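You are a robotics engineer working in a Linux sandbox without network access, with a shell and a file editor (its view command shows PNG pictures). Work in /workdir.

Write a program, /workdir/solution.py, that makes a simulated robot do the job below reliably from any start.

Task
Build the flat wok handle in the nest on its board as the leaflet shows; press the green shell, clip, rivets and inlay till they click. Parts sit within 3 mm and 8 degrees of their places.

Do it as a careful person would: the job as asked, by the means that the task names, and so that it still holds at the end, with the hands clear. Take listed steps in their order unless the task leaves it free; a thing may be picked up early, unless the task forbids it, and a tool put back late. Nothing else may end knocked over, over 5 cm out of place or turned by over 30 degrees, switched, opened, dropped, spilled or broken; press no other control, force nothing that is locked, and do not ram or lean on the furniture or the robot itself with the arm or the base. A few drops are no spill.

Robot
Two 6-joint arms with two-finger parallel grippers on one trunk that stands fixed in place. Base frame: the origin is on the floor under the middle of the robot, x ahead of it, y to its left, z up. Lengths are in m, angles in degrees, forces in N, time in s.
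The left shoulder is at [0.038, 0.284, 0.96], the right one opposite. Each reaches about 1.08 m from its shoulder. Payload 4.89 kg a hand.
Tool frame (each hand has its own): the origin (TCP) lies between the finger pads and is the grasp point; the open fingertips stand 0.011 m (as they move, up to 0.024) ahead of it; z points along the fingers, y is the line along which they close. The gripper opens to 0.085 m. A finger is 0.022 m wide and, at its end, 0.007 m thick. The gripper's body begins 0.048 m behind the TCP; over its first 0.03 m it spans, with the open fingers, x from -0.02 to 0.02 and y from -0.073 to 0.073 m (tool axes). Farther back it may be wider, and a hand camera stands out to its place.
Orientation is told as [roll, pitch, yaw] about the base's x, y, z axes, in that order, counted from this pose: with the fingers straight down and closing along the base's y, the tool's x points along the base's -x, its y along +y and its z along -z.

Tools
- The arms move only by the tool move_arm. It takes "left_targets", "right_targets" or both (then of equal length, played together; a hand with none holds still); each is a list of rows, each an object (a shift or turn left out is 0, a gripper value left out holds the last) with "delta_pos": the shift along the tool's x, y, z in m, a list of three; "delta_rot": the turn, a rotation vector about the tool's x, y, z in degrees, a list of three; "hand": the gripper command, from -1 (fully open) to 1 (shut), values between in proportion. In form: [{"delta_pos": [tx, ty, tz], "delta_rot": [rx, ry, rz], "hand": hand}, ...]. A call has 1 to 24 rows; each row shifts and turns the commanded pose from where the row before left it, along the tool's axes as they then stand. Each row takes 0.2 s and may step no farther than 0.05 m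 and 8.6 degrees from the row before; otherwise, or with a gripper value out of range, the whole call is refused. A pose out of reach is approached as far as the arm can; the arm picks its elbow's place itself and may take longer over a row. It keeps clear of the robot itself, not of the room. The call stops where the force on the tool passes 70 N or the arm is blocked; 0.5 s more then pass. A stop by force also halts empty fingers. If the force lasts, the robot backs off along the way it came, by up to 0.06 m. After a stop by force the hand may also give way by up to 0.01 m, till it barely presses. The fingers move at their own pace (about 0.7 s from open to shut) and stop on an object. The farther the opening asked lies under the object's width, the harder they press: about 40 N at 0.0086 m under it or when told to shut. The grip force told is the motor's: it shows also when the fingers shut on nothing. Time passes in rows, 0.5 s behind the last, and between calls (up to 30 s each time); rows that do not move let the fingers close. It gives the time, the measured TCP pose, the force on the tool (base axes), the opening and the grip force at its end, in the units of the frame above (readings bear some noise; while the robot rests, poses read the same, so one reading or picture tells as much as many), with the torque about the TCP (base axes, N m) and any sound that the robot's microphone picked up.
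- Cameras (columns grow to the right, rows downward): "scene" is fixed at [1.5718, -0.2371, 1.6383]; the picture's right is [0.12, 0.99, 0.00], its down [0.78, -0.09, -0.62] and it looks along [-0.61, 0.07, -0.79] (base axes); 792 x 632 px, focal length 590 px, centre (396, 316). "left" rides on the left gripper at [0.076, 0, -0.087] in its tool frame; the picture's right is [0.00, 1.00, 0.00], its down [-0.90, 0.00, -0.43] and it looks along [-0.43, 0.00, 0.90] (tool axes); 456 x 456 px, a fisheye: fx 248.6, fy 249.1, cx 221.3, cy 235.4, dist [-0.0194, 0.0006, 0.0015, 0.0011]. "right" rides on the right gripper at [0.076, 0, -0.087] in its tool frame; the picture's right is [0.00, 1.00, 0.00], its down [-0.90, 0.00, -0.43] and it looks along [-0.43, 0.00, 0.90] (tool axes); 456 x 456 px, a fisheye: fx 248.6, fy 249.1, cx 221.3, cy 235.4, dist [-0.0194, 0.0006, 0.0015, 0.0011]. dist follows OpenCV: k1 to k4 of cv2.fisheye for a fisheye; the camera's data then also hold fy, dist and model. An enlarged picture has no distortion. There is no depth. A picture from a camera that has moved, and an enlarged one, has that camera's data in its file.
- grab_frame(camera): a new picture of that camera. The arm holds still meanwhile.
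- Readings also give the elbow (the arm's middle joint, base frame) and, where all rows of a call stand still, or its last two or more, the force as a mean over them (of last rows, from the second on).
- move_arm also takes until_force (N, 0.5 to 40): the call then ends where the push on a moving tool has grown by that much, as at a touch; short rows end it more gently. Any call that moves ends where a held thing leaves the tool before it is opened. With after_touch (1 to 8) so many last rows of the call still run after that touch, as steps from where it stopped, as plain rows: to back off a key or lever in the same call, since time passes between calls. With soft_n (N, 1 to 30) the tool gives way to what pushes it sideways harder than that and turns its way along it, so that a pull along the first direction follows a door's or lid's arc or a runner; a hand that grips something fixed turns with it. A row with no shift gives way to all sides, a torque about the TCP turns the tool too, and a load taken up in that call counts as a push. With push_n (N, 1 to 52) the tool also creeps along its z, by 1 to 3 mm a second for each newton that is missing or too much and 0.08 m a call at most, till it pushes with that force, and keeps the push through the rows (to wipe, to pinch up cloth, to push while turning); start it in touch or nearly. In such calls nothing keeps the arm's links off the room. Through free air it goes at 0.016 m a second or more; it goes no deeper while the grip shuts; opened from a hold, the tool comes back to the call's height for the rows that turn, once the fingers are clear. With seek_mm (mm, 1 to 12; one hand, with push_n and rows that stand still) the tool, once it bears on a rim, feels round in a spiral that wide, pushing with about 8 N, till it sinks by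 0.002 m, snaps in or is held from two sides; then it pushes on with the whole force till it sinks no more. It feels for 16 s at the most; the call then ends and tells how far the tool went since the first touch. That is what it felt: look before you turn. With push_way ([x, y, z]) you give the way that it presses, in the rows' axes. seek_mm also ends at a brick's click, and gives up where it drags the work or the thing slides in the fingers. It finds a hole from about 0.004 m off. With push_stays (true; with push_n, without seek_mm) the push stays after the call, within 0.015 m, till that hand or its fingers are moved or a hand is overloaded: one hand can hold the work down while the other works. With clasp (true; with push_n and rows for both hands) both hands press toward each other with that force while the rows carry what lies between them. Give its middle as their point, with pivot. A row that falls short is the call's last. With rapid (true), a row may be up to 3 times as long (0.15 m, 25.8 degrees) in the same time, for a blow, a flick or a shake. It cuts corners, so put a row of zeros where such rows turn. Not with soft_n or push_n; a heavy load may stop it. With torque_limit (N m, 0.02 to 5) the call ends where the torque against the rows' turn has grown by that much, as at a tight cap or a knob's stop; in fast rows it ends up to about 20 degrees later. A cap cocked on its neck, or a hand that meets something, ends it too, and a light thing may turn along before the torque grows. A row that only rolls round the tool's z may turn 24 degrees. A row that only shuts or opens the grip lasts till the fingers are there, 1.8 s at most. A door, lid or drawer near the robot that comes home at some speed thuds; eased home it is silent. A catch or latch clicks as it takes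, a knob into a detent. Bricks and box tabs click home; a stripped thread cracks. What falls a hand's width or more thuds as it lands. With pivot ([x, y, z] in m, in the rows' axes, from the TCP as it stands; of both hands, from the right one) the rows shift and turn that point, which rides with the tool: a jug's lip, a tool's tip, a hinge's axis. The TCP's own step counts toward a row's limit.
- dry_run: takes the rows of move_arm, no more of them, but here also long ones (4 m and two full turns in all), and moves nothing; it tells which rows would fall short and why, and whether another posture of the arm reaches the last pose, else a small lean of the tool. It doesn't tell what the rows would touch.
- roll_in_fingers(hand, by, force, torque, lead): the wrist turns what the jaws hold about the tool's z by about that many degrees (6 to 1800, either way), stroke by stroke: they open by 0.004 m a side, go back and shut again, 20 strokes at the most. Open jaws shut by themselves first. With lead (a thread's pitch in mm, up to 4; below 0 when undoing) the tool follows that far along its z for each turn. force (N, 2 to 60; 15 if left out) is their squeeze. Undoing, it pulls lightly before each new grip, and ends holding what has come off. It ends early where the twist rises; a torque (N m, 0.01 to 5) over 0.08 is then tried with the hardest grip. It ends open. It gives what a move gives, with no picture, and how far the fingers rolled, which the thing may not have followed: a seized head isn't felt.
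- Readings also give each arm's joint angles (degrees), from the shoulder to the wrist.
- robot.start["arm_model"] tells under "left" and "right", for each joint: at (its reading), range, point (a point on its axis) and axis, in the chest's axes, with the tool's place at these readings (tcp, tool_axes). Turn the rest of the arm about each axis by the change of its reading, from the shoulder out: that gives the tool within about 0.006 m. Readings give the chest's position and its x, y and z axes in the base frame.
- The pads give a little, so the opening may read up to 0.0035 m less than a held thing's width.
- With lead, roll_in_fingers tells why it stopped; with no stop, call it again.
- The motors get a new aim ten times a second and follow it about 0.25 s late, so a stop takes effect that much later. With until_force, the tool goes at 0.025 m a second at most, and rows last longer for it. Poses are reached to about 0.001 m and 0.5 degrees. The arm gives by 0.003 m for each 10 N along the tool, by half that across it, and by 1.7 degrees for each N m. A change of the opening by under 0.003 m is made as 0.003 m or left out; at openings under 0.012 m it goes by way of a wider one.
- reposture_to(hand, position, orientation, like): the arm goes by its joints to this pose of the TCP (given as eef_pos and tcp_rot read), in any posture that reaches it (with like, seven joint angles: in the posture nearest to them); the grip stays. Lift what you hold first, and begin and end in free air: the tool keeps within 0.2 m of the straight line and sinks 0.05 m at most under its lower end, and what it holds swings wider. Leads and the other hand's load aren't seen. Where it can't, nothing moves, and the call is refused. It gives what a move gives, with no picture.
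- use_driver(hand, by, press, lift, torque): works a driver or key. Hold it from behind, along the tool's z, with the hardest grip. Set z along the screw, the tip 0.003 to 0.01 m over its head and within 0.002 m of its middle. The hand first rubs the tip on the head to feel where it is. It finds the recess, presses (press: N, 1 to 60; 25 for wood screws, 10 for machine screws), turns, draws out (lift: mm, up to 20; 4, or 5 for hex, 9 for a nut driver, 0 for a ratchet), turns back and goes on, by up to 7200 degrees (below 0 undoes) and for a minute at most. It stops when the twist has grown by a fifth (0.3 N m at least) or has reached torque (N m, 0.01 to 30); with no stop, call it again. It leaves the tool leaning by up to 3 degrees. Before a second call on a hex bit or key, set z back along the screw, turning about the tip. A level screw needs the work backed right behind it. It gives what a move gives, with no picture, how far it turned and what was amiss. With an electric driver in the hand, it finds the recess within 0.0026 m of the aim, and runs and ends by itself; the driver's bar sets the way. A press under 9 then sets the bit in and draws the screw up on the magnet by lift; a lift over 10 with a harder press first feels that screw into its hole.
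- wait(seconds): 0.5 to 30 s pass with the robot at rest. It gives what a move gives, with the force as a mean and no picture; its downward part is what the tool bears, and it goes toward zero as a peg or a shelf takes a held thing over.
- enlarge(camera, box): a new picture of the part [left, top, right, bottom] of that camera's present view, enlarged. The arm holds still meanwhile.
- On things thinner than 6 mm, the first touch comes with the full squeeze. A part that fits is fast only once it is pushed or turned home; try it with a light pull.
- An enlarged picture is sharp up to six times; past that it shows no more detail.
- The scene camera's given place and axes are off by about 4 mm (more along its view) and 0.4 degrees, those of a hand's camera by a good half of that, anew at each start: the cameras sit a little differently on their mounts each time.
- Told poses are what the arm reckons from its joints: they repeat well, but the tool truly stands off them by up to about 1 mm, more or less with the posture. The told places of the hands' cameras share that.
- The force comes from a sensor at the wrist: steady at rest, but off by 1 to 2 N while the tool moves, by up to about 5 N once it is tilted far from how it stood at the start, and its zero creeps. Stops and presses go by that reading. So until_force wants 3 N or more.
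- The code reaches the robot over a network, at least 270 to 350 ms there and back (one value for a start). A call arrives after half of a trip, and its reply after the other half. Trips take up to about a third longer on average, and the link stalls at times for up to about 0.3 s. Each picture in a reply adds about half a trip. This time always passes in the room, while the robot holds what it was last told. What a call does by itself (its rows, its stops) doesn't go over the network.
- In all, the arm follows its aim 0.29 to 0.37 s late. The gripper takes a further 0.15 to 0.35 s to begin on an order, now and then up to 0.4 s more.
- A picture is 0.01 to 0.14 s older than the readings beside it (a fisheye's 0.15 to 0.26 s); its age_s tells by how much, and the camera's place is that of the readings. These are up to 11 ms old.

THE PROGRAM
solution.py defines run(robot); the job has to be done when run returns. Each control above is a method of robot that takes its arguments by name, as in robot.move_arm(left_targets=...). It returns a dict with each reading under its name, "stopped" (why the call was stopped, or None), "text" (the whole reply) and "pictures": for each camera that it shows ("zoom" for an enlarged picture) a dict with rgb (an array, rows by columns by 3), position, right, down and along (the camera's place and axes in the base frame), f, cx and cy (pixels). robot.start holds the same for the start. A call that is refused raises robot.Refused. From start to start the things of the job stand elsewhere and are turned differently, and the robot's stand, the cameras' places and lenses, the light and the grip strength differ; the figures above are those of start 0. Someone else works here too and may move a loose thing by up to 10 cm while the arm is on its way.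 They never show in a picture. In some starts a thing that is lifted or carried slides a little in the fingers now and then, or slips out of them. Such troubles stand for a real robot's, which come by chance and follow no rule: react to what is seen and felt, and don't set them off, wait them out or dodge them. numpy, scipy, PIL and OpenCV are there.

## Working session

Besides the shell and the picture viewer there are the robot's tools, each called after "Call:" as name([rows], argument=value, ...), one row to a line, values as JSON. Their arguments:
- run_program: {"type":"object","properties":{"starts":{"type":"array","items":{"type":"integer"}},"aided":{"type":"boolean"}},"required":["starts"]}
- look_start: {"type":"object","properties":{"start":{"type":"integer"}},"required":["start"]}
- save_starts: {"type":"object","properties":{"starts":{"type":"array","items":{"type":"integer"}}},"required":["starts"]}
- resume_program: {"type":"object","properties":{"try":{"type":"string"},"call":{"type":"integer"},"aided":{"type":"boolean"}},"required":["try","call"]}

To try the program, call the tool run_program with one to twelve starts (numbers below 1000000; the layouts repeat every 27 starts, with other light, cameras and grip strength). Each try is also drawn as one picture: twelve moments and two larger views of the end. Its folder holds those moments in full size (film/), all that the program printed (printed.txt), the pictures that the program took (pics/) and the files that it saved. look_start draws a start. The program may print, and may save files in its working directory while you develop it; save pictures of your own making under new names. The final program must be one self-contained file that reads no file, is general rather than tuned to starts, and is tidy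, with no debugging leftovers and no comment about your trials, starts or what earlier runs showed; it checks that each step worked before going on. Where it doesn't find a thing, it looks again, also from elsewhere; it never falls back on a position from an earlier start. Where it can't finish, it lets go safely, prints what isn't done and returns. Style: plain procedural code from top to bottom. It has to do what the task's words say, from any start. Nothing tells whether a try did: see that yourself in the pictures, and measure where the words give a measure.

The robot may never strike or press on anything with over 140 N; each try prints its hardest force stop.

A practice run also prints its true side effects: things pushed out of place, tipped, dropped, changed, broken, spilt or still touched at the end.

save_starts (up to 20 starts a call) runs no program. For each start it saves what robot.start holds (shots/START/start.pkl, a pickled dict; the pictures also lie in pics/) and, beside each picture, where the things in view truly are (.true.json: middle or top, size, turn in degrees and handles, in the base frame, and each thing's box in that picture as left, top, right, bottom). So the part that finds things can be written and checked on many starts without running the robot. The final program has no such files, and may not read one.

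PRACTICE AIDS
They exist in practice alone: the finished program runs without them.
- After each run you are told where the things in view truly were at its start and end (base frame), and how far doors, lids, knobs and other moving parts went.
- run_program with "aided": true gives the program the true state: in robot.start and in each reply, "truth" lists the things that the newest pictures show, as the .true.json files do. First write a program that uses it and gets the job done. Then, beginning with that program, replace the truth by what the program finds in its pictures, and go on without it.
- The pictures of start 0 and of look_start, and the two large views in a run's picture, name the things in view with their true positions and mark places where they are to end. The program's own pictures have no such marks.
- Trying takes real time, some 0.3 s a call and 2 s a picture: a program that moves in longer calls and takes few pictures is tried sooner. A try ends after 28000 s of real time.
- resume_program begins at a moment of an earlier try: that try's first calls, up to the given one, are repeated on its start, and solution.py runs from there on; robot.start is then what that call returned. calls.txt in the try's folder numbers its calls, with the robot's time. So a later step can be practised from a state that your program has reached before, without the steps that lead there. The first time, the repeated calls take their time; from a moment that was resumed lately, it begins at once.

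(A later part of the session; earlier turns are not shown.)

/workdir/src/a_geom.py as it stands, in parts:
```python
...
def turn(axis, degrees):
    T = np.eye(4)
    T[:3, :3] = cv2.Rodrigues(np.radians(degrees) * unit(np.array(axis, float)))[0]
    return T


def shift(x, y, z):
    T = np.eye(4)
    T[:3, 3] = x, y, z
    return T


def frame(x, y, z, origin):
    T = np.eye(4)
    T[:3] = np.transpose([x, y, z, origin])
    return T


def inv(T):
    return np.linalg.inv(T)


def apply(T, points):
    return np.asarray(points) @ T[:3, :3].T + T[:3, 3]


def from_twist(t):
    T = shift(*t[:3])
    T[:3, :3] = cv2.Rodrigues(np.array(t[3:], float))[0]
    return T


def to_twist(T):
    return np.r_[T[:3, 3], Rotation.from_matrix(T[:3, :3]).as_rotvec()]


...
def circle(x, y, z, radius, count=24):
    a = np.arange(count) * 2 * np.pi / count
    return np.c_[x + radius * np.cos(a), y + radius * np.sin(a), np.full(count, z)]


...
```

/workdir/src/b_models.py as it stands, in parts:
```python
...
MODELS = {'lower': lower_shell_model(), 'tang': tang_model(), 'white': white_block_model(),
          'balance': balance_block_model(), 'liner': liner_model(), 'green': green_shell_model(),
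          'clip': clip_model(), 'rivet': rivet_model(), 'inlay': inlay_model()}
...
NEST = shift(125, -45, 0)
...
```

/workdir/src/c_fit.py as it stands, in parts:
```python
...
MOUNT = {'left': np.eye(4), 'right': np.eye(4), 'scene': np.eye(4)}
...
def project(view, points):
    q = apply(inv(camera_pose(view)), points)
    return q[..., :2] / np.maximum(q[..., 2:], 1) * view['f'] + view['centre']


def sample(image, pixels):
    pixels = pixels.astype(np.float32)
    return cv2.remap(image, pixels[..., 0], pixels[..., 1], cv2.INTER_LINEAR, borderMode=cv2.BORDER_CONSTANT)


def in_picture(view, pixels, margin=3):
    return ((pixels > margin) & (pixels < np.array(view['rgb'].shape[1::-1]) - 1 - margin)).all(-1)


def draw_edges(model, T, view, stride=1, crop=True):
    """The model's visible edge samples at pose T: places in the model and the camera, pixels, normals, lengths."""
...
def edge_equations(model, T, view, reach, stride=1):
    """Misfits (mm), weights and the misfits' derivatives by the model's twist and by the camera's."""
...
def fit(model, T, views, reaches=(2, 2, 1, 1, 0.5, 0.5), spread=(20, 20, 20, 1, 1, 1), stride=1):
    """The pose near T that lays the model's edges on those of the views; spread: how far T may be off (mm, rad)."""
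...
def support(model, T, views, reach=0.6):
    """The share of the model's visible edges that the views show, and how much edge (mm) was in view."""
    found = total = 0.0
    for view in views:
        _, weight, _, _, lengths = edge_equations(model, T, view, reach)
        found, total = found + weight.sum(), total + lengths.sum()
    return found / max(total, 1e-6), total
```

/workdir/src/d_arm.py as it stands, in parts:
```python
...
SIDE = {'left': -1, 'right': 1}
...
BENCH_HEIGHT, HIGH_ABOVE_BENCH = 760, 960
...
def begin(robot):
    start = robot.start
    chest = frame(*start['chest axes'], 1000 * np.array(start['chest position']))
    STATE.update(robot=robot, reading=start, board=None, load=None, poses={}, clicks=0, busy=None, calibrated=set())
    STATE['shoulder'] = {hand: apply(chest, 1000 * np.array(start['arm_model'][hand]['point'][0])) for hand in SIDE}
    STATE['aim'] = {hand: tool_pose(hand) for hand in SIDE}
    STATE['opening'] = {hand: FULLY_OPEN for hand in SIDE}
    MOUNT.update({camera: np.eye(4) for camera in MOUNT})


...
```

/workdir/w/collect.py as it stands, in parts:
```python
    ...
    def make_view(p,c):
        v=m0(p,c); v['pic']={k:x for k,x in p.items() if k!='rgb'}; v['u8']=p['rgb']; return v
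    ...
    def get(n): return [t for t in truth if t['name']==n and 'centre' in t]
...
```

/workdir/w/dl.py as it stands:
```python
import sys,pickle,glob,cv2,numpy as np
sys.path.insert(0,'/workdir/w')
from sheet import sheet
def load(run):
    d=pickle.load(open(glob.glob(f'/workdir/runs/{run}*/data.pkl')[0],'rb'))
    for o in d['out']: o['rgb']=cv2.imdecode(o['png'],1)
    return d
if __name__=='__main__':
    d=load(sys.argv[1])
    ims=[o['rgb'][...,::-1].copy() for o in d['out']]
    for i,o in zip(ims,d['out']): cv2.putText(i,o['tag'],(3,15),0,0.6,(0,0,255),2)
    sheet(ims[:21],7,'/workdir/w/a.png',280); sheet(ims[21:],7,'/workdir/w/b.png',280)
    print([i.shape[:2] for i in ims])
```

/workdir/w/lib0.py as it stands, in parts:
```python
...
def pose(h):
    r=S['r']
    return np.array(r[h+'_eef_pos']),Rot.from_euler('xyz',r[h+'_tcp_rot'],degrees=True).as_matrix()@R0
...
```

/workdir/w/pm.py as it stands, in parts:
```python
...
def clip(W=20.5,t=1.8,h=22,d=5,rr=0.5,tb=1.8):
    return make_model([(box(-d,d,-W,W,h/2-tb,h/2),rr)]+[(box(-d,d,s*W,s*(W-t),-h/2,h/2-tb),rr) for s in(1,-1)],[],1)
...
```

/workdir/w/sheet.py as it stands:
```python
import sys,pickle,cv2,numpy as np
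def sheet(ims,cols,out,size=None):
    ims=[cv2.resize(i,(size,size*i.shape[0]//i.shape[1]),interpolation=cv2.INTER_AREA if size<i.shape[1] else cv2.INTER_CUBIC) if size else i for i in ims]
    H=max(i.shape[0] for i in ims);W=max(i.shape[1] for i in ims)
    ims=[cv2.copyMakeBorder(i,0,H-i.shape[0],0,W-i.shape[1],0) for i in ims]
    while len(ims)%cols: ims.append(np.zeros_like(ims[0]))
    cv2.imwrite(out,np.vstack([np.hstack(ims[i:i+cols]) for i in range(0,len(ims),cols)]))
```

View /workdir/w/a.png

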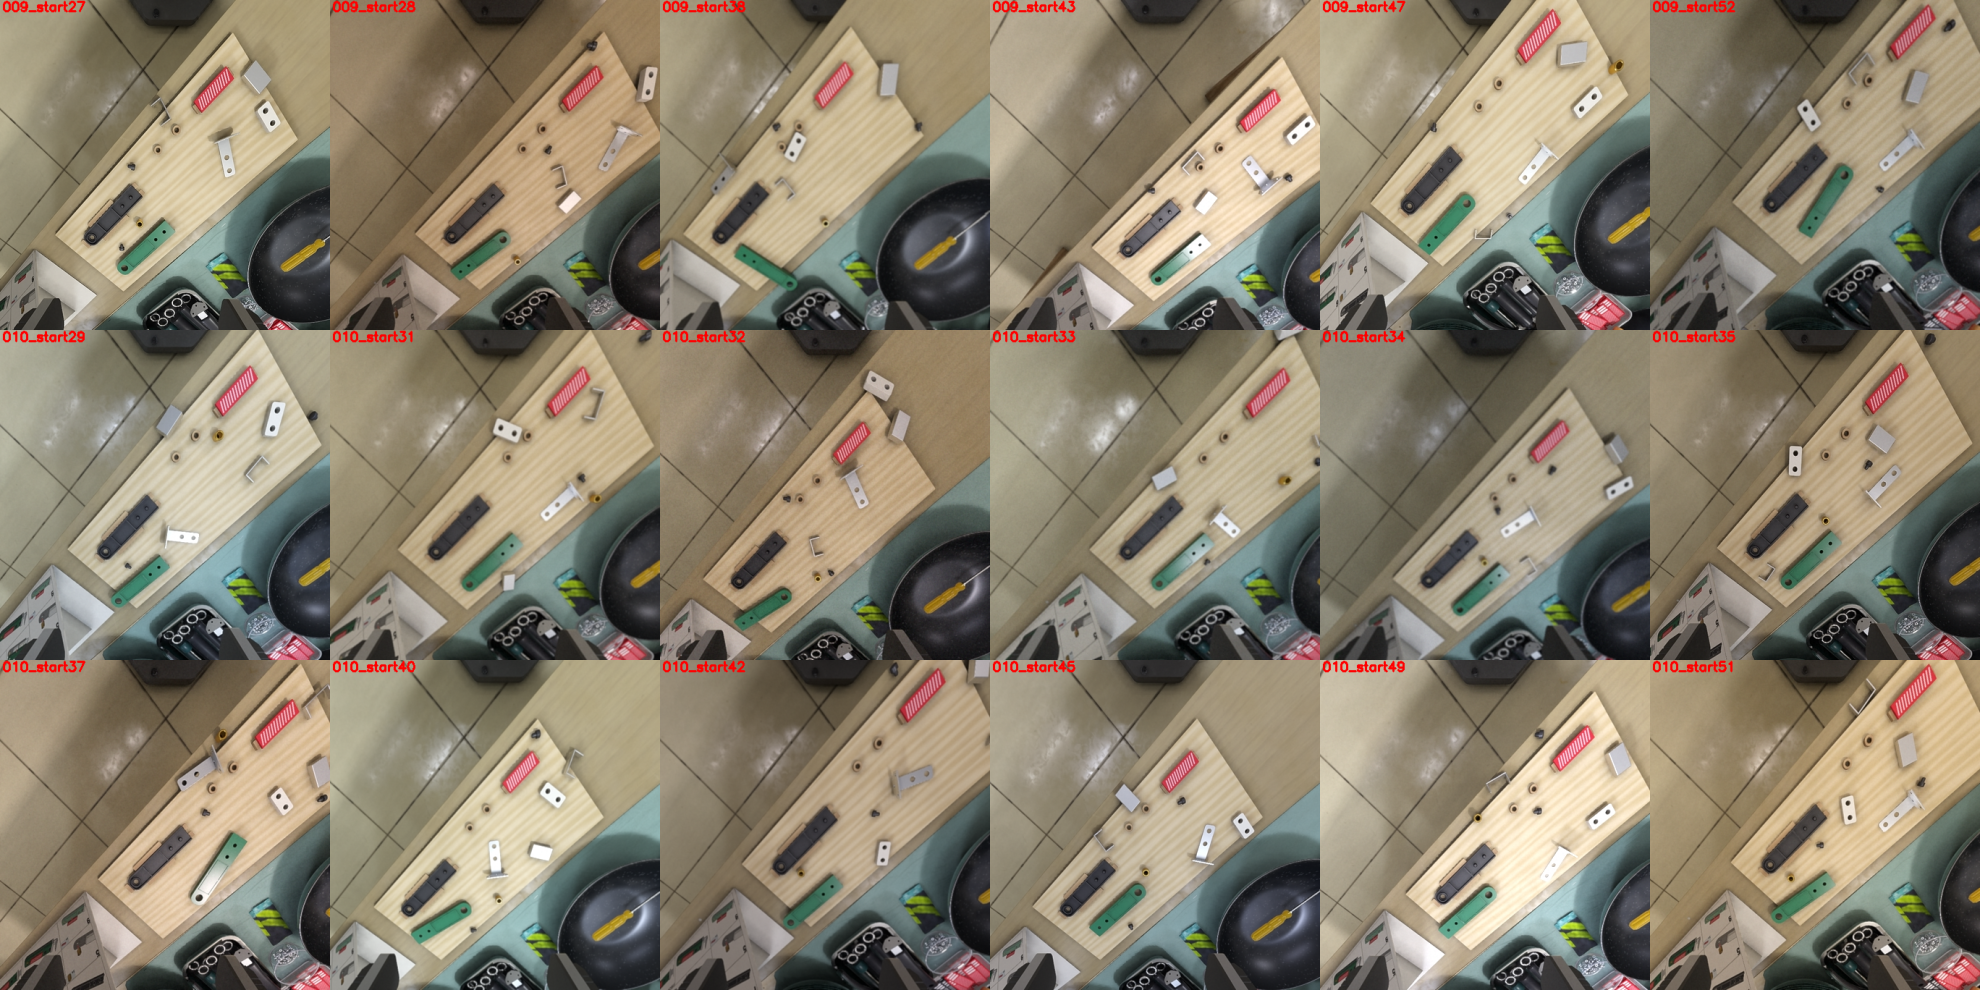

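```bash
cd /workdir && cat > src/e_board.py <<'E'


# ---------------------------------------------------------------- finding the board and calibrating the cameras

def top_view(view, plane, low, high, pitch):
    """The view laid flat on a plane's z = 0 between two corners: colours (rows go with x), and where they are known."""
    x, y = np.meshgrid(np.arange(low[0], high[0], pitch), np.arange(low[1], high[1], pitch), indexing='ij')
    pixels = project(view, apply(plane, np.stack([x, y, 0 * x], -1)))
    return sample(cv2.GaussianBlur(view['rgb'], (0, 0), 0.7), pixels), in_picture(view, pixels)


def peaks(score, count, apart):
    """The highest cells of a score map, at least so many cells apart."""
    score, found = score.copy(), []
    for _ in range(count):
        i, j = np.unravel_index(np.argmax(score), score.shape)
        if score[i, j] == -np.inf:
            break
        found.append((i, j))
        score[max(i - apart, 0):i + apart + 1, max(j - apart, 0):j + apart + 1] = -np.inf
    return found


def shell_guesses(view):
    """Poses of the lower shell, likeliest first: a long black bar with light wood all round."""
    low, pitch = np.array([300, -600]), 4
    rgb, known = top_view(view, shift(0, 0, BENCH_HEIGHT + 6), low, (1250, 600), pitch)
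    bright, wood = np.log(rgb.max(2) + 15), np.log(rgb[..., 0] + 15)
    tint = bright - np.log(rgb.min(2) + 15)
    dark = np.where(known, bright + tint, 6).astype(np.float32)
    u, v = pitch * (np.indices((57, 57)) - 28)
    scores = []
    for yaw in np.radians(np.arange(0, 180, 4)):
        along, across = u * np.cos(yaw) + v * np.sin(yaw), v * np.cos(yaw) - u * np.sin(yaw)
        areas = [(np.abs(along) < 78) & (np.abs(across) < 14)]
        areas += [(np.abs(along) < 78) & (np.abs(across - 29 * s) < 6) for s in (1, -1)]
        areas += [(np.abs(along - 96 * s) < 7) & (np.abs(across) < 16) for s in (1, -1)]
        means = [cv2.filter2D(image, -1, area / area.sum()) for image, area in zip([dark] + 4 * [wood], areas)]
        scores.append((np.min(means[1:], axis=0) + np.mean(means[1:], axis=0)) / 2 - means[0])
    scores, guesses = np.array(scores), []
    for i, j in peaks(scores.max(0), 3, 12):
        if scores[:, i, j].max() > 0.2:
            T = shift(*(low + pitch * np.array([i, j])), BENCH_HEIGHT) @ turn(Z, 4 * np.argmax(scores[:, i, j]))
            guesses.append(T)
    return guesses


def fit_shell(T, views, wide):
    """The lower shell's pose near T, either way round, and the support for it."""
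    spread = (20, 20, 20 if len(views) > 1 else 1, 0.002, 0.002, 1)
    reaches = (wide, wide, 3, 3, 2, 2, 1, 1, 0.6, 0.6)
    poses = [fit(MODELS['lower'], T @ turn(Z, yaw) @ shift(x, 0, 0), views, reaches, spread)
             for yaw in (0, 180) for x in (-3, 3)]
    scores = [support(MODELS['lower'], pose, views)[0] for pose in poses]
    return poses[int(np.argmax(scores))], max(scores)


def adjust_mount(hand, T, views):
    """Fits the camera's place on its hand and the lower shell's pose together to views from several sides.

    Each view may be off a little on its own, as the arm truly stands off its reckoned pose.
    """
    model, count = MODELS['lower'], len(views)
    own = np.zeros((count, 6))
    spread = np.r_[50, 50, 50, 0.002, 0.002, 1, [2] * 3, [0.004] * 3, ([0.35] * 3 + [0.0008] * 3) * count]
    for reach in (3, 3, 2, 2, 1.2, 1.2, 0.7, 0.7, 0.5, 0.5):
        A = np.diag(1 / spread ** 2)
        b = -A @ np.r_[0, 0, 0, T[2, 1], -T[2, 0], 0, to_twist(MOUNT[hand]), own.ravel()]
        for i, view in enumerate(views):
            moved = dict(view, told=view['told'] @ from_twist(own[i]))
            misfit, weight, by_pose, by_camera, _ = edge_equations(model, T, moved, reach)
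            J = np.zeros((len(misfit), len(spread)))
            J[:, :6], J[:, 6:12], J[:, 12 + 6 * i:18 + 6 * i] = by_pose, by_camera, by_camera
            A += J.T * weight @ J / reach
            b += J.T * weight @ misfit / reach
        step = np.linalg.solve(A, b)
        T, MOUNT[hand] = T @ from_twist(step[:6]), MOUNT[hand] @ from_twist(step[6:12])
        own += step[12:].reshape(-1, 6)
    scores = [support(model, T, [dict(view, told=view['told'] @ from_twist(t))])[0] for view, t in zip(views, own)]
    return T, scores, own
E
cat > w/env.py <<'E'
import os; os.environ['OMP_NUM_THREADS']='1'; os.environ['OPENBLAS_NUM_THREADS']='1'
import sys,glob,pickle,time
sys.path.insert(0,'/workdir/w')
from dl import load
from sheet import sheet
for _f in sorted(glob.glob('/workdir/src/[a-z]_*.py')): exec(compile(open(_f).read(),_f,'exec'))
cv2.setNumThreads(1)
np.set_printoptions(precision=2,suppress=True,linewidth=200)
RUNS=[r.split('/')[3] for r in sorted(glob.glob('/workdir/runs/0[01]*_start*/data.pkl'))]
class R0: start=pickle.load(open('/workdir/shots/0/start.pkl','rb'))
def views(d,tag,hand=None):
    out=[]
    for o in d['out']:
        if o['tag'].startswith(tag) and hand in(None,o['hand']):
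            v=make_view(dict(o['pic'],rgb=o['rgb']),o['hand']); v['screens']=o['screens']; v['o']=o; out.append(v)
    return out
def overlay(v,items,scale=2,col=(255,0,0)):
    im=cv2.resize(np.clip(v['rgb'],0,255).astype(np.uint8)[...,::-1].copy(),None,fx=scale,fy=scale,interpolation=cv2.INTER_CUBIC)
    for m,T in items:
        m=MODELS[m] if isinstance(m,str) else m
        for p in draw_edges(m,T,v)[2]:
            q=(p+0.5)*scale-0.5; cv2.circle(im,(int(round(q[0])),int(round(q[1]))),1 if scale>1.5 else 0,col[::-1],-1)
    return im
def yaw(T): return np.degrees(np.arctan2(T[1,0],T[0,0]))
E
cat > w/t1.py <<'E'
exec(open('/workdir/w/env.py').read())
cal={}
for r in RUNS:
    d=load(r); begin(R0); L=d['B']@NEST
    t=time.time(); v=views(d,'over'); g=shell_guesses(v[0]); t1=time.time()-t
    s='';T=L
    if g:
        T,sc=fit_shell(g[0],v,5); s=f"{len(g)} {(inv(L)@T)[:3,3]} {yaw(T):.1f} {sc:.2f}"
    print(r,s,round(t1,1),round(time.time()-t,1))
    cal[r]={}
    for hand in('right','left'):
        vs=views(d,'cal',hand)
        t=time.time()
        T1,sc=fit_shell(T,vs[:1],5)
        T2,scs,own=adjust_mount(hand,T1,vs)
        m=to_twist(MOUNT[hand]); cal[r][hand]=(MOUNT[hand].copy(),T2)
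        print('    ',hand[0],f'{sc:.2f}',(inv(L)@T2)[:3,3],f'{yaw(T2):.2f}',m[:3],np.degrees(m[3:]),np.array(scs),f'{np.abs(own[:,:3]).max():.2f}',round(time.time()-t,1))
pickle.dump(cal,open('/workdir/w/cal.pkl','wb'))
E
python w/t1.py
```

```text
008_start9 3 [ 96.8  340.84  -9.88] 158.1 0.38 6.6 7.3
     r 0.00 [ 95.47 388.26 -25.21] 134.17 [-0. -0. -0.] [-0.05 -0.02  0.  ] [0.   0.   0.43 0.   0.  ] 0.00 1.3
     l 0.00 [109.89 427.12 -38.86] 134.73 [-0. -0. -0.] [-0.05 -0.07 -0.03] [0.   0.   0.48 0.   0.  ] 0.00 1.0
009_start27 3 [-0.37 -0.89  1.14] -43.4 0.52 6.5 7.4
     r 0.52 [ 0.02 -1.31  2.6 ] -43.84 [ 1.12  1.47 -1.14] [ 0.2  -0.26 -0.43] [0.52 0.5  0.5  0.39 0.51] 0.41 2.3
     l 0.49 [-0.08  0.16 -1.9 ] -44.04 [1.16 1.58 0.36] [ 0.82 -0.25 -0.24] [0.49 0.47 0.53 0.62 0.7 ] 0.85 2.3
009_start28 3 [ 1.91 -0.41  2.81] -43.3 0.45 6.7 7.4
     r 0.48 [ 0.71 -0.25  0.7 ] -44.22 [-0.81 -0.34 -2.88] [-0.1   0.31  0.01] [0.48 0.57 0.44 0.51 0.45] 0.49 1.8
     l 0.47 [ 0.92  0.68 -4.39] -44.00 [ 0.57  0.15 -1.53] [0.35 0.01 0.1 ] [0.47 0.44 0.42 0.43 0.4 ] 0.64 2.1
009_start38 3 [-1.06 -1.61  7.12] -44.8 0.46 6.4 7.2
     r 0.58 [-1.46 -1.31  5.13] -44.93 [-0.03 -0.24  0.71] [-0.14  0.12 -0.11] [0.58 0.42 0.61 0.55 0.42] 0.67 2.2
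     l 0.60 [ 2.02  0.34 -1.87] -45.21 [ 1.35 -1.77 -0.71] [-0.4   0.08 -0.04] [0.62 0.36 0.69 0.48 0.75] 0.75 2.2
009_start43 3 [-2.42 -2.14  4.35] -45.0 0.51 5.5 6.2
     r 0.69 [-0.62 -1.17  1.64] -44.94 [-0.96 -1.13 -0.95] [-0.32 -0.03 -0.11] [0.66 0.44 0.65 0.59 0.41] 0.71 1.5
     l 0.43 [ 1.12  0.12 -2.25] -45.05 [ 0.3  -1.31 -1.1 ] [-0.06 -0.25  0.08] [0.48 0.72 0.43 0.48 0.71] 0.50 1.4
009_start47 3 [-0.5   1.07  2.06] -44.8 0.43 5.5 6.0
     r 0.62 [-0.02  1.55 -0.3 ] -45.26 [ 0.01 -0.59 -3.63] [-0.25 -0.02 -0.13] [0.64 0.55 0.72 0.58 0.46] 0.59 1.4
     l 0.57 [ 0.29  0.69 -1.19] -45.19 [ 2.22 -0.95 -0.2 ] [-0.15 -0.24  0.02] [0.57 0.57 0.6  0.59 0.67] 0.41 1.4
009_start52 3 [ 0.21 -2.34  3.29] -43.1 0.40 5.1 5.6
     r 0.46 [ 0.52 -1.37  0.31] -43.51 [ 0.28  0.75 -2.  ] [-0.25 -0.2  -0.16] [0.46 0.39 0.41 0.33 0.43] 0.43 1.4
     l 0.66 [-0.19 -1.06 -0.04] -44.91 [ 0.7   1.38 -0.95] [-0.06 -0.02  0.07] [0.64 0.46 0.68 0.59 0.45] 0.66 1.4
010_start29 1 [ 0.43 -1.36  3.52] -43.3 0.47 5.1 5.6
     r 0.49 [ 0.09 -1.02  3.41] -43.78 [ 1.39  0.42 -1.23] [-0.23 -0.27 -0.28] [0.47 0.46 0.66 0.5  0.48] 0.32 1.4
     l 0.44 [-3.55  0.03  1.27] -42.90 [-1.91  0.71  2.55] [ 0.3   0.02 -0.91] [0.43 0.27 0.6  0.18 0.21] 0.54 1.5
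010_start31 3 [-1.17  1.59  6.54] -44.2 0.45 5.0 5.7
     r 0.44 [-1.09 -0.23 -0.9 ] -43.81 [ 0.77 -0.67  3.37] [ 0.23 -0.47 -0.5 ] [0.45 0.42 0.6  0.39 0.4 ] 0.89 1.4
     l 0.60 [ 0.04  0.3  -2.06] -44.97 [ 2.92 -0.48  0.45] [-0.08 -0.35  0.04] [0.6  0.64 0.68 0.53 0.69] 0.89 1.4
010_start32 3 [0.66 1.54 6.44] -43.4 0.49 5.0 5.6
     r 0.67 [ 0.88 -0.07  2.56] -45.21 [-0.49 -0.6  -0.31] [-0.04 -0.19 -0.03] [0.65 0.69 0.69 0.57 0.67] 0.32 1.4
     l 0.64 [ 0.61  2.78 -1.39] -45.81 [ 0.62  1.8  -0.52] [ 0.65 -0.19  0.75] [0.72 0.38 0.67 0.62 0.48] 0.66 1.4
010_start33 2 [-1.11 -1.63  1.6 ] -44.4 0.45 5.0 5.5
     r 0.59 [-0.16 -0.38 -0.62] -44.91 [-0.69  0.03 -1.97] [-0.18 -0.21  0.1 ] [0.58 0.62 0.62 0.6  0.64] 0.38 1.4
     l 0.58 [-0.92 -1.17  0.57] -45.04 [ 0.6   0.25 -2.32] [-0.17 -0.27 -0.18] [0.57 0.63 0.65 0.63 0.67] 0.44 1.3
010_start34 2 [-0.52 -0.5   4.71] -43.3 0.43 5.0 5.6
     r 0.54 [ 0.53 -0.81  0.99] -44.84 [ 0.38 -0.16 -0.85] [-0.15 -0.27 -0.08] [0.54 0.41 0.48 0.53 0.4 ] 0.62 1.4
     l 0.67 [ 0.1  -0.84 -0.8 ] -45.24 [-0.02 -0.79  3.17] [-0.23 -0.15  0.16] [0.69 0.48 0.68 0.62 0.49] 0.65 1.4
010_start35 3 [-2.94 -4.42  4.06] -43.1 0.43 5.0 5.5
     r 0.50 [ 0.27 -2.64  2.76] -43.77 [ 1.02  2.4  -1.69] [-0.07 -0.04 -0.22] [0.49 0.28 0.45 0.32 0.26] 0.66 1.4
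     l 0.44 [ 0.27 -1.74  0.78] -43.17 [ 0.42  1.68 -0.5 ] [ 0.19 -0.05 -0.5 ] [0.44 0.45 0.58 0.4  0.45] 0.59 1.4
010_start37 3 [ 2.69 -1.96  1.56] -44.0 0.47 5.1 5.7
     r 0.45 [ 0.32 -0.35  0.54] -44.19 [-0.58  0.66 -2.21] [-0.    0.15  0.03] [0.49 0.45 0.45 0.37 0.5 ] 0.50 1.3
     l 0.69 [-1.39 -1.62  0.03] -45.30 [0.08 0.99 0.25] [-0.14 -0.07  0.02] [0.64 0.45 0.64 0.43 0.45] 0.76 1.3
010_start40 3 [-2.37 -0.08  1.05] -43.6 0.47 5.0 5.6
     r 0.48 [ 0.13 -0.02 -2.48] -44.54 [-1.76  0.48 -3.48] [0.03 0.3  0.14] [0.45 0.61 0.41 0.56 0.54] 0.72 1.4
     l 0.61 [-0.18  0.33 -2.34] -45.51 [ 0.78  2.07 -1.35] [ 0.47 -0.05  0.22] [0.61 0.48 0.52 0.56 0.46] 0.44 1.4
010_start42 3 [2.46 1.76 2.79] -43.2 0.41 5.3 5.9
     r 0.61 [1.   0.76 1.11] -45.10 [ 0.52 -0.78 -1.54] [-0.1  -0.39 -0.07] [0.61 0.62 0.67 0.58 0.42] 0.75 1.4
     l 0.42 [-0.92 -0.35 -2.27] -44.84 [-0.34 -0.75  0.95] [-0.04 -0.03 -0.33] [0.56 0.43 0.58 0.29 0.5 ] 0.81 1.4
010_start45 3 [-0.39 -2.12  2.44] -43.6 0.48 5.2 5.7
     r 0.46 [ 0.04 -0.14 -0.38] -44.48 [-1.21  1.82 -3.22] [0.17 0.37 0.23] [0.49 0.53 0.42 0.4  0.6 ] 0.85 1.3
     l 0.42 [0.31 0.29 0.5 ] -45.08 [ 0.64 -1.33 -0.49] [-0.13  0.01  0.01] [0.43 0.64 0.4  0.58 0.73] 0.92 1.4
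010_start49 3 [ 0.31 -0.85  2.96] -43.6 0.49 5.0 5.6
     r 0.50 [ 0.06 -1.14 -0.07] -44.19 [ 0.02  0.97 -2.33] [ 0.13 -0.16 -0.26] [0.45 0.3  0.61 0.57 0.41] 0.78 1.4
     l 0.45 [ 1.09 -1.09 -3.78] -44.41 [ 0.33  2.88 -0.69] [ 0.83 -0.08 -0.03] [0.45 0.42 0.38 0.36 0.62] 0.68 1.4
010_start51 3 [-0.56 -2.64  4.9 ] -43.5 0.45 5.2 5.8
     r 0.66 [-0.   -1.3   3.34] -45.28 [ 1.55  2.01 -0.64] [-0.03 -0.28 -0.02] [0.64 0.65 0.69 0.5  0.42] 0.93 2.0
     l 0.45 [ 0.13 -1.64  2.48] -44.10 [ 0.73  1.37 -1.46] [-0.1  -0.34 -0.56] [0.42 0.34 0.65 0.53 0.37] 0.29 2.1
```

```bash
cd /workdir && cat > w/t2.py <<'E'
exec(open('/workdir/w/env.py').read())
cal=pickle.load(open('/workdir/w/cal.pkl','rb'))
ims=[]
for r,hand in(('009_start52','right'),('009_start52','left')):
    d=load(r); MOUNT[hand],T=cal[r][hand]
    for v in views(d,'cal',hand)[:3]: ims.append(overlay(v,[('lower',T)],1.45))
sheet(ims,3,'/workdir/w/a.png')
E
python w/t2.py
```

```text
(no output)
```

View /workdir/w/a.png

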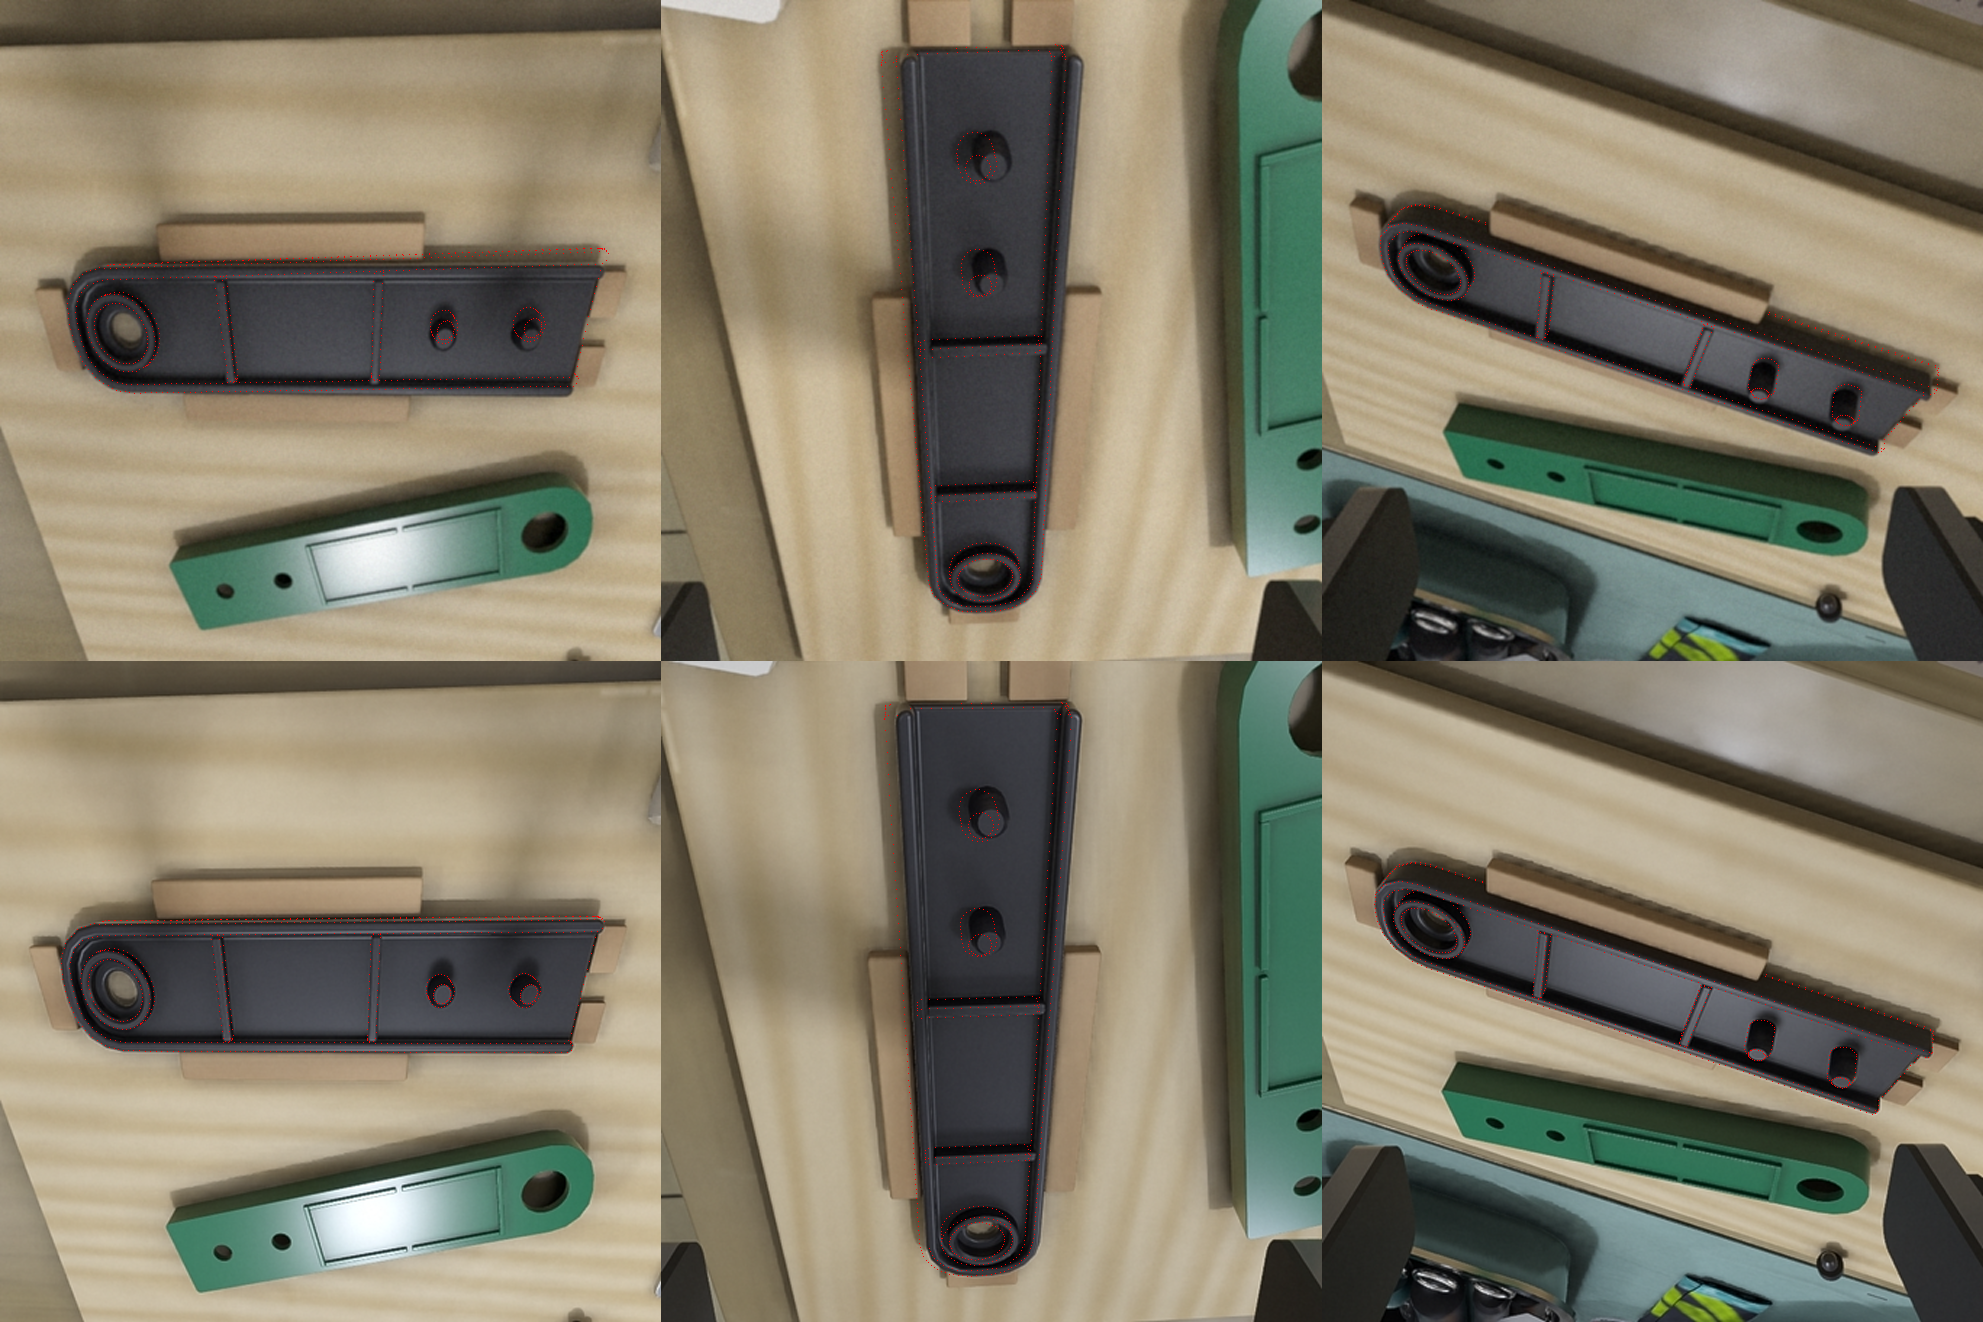

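```bash
cd /workdir && cat > w/t3.py <<'E'
exec(open('/workdir/w/env.py').read())
H={}
W=[]
for r in RUNS:
    d=load(r); begin(R0); B=d['B']
    if r==RUNS[0]: print(d['truth'][0],d['truth'][1])
    g=np.array([[x,y,0] for x in range(-245,246,5) for y in range(-105,106,5)])
    ws=[]
    for o in d['out']:
        if o['tag'] in('over','fingers'): continue
        v={'rgb':o['rgb'].astype(np.float32),'camera':o['hand'],'f':o['pic']['f'],'centre':np.array([o['pic']['cx'],o['pic']['cy']]),'told':frame(o['pic']['right'],o['pic']['down'],o['pic']['along'],1000*np.array(o['pic']['position']))}
        p=project(v,apply(B,g)); p=p[in_picture(v,p)]
        if len(p)<10: continue
        lg=np.log(cv2.GaussianBlur(v['rgb'],(0,0),1)+12)
        w=np.median(sample(lg,p[None])[0],axis=0); ws.append((o['hand'],w))
        f=lg-w; f=np.dstack([f.mean(2),f[...,0]-f[...,1],f[...,1]-f[...,2]]).reshape(-1,3)
        k=o['tag'][:6] if o['tag'][:6]!='survey' else 'survey'
        if 'truth' in o: f=f.reshape(456,456,3)[110:346,110:346].reshape(-1,3)
        h1=np.histogram2d(f[:,1],f[:,2],bins=160,range=[[-1.6,1.6],[-1.6,1.6]])[0]
        h2=np.histogram2d(f[:,0],f[:,1]+f[:,2],bins=160,range=[[-2.4,0.8],[-1.6,1.6]])[0]
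        H[k]=H.get(k,0)+np.array([h1,h2])
    for hand in SIDE:
        w=np.array([x for h,x in ws if h==hand]); c=np.c_[w.mean(1),w[:,0]-w[:,1],w[:,1]-w[:,2]]
        if r in RUNS[:7]: print(r,hand,c.mean(0),c.std(0))
ims=[]
for j in(0,1):
  for k,h in H.items():
    i=cv2.applyColorMap(np.clip(np.log(1+h[j]/10)/np.log(h[j].max()/10)*255,0,255).astype(np.uint8),cv2.COLORMAP_TURBO)
    i=cv2.resize(i,(320,320),interpolation=cv2.INTER_NEAREST)
    for t in range(0,320,40): i[t,::4]=255; i[::4,t]=255
    cv2.putText(i,k+str(j),(3,15),0,0.6,(255,255,255),1); ims.append(i)
sheet(ims,6,'/workdir/w/a.png')
E
python w/t3.py
```

```text
{'name': 'steel neck clip', 'centre': [0.714, 0.12, 0.764], 'size': [0.01, 0.041, 0.022], 'yaw': 7.0, 'tilt': 90, 'foot_top_z': [0.759, 0.769]} {'name': 'black push rivet', 'centre': [0.663, 0.092, 0.765], 'size': [0.012, 0.012, 0.015], 'yaw': 120.0, 'tilt': 94, 'foot_top_z': [0.758, 0.773]}
008_start9 left [5.13 0.07 0.22] [0.14 0.07 0.02]
008_start9 right [5.17 0.09 0.2 ] [0.07 0.01 0.01]
009_start27 left [5.32 0.06 0.18] [0.13 0.05 0.01]
009_start27 right [5.27 0.08 0.19] [0.07 0.01 0.02]
009_start28 left [5.05 0.11 0.24] [0.07 0.01 0.01]
009_start28 right [5.13 0.16 0.25] [0.09 0.02 0.01]
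009_start38 left [5.16 0.1  0.23] [0.06 0.01 0.01]
009_start38 right [5.17 0.09 0.21] [0.06 0.01 0.01]
009_start43 left [5.16 0.08 0.17] [0.09 0.01 0.02]
009_start43 right [5.38 0.1  0.17] [0.08 0.02 0.03]
009_start47 left [5.33 0.11 0.19] [0.09 0.01 0.02]
009_start47 right [5.24 0.08 0.18] [0.08 0.01 0.01]
009_start52 left [5.14 0.08 0.17] [0.09 0.01 0.01]
009_start52 right [5.09 0.09 0.19] [0.07 0.01 0.01]
```

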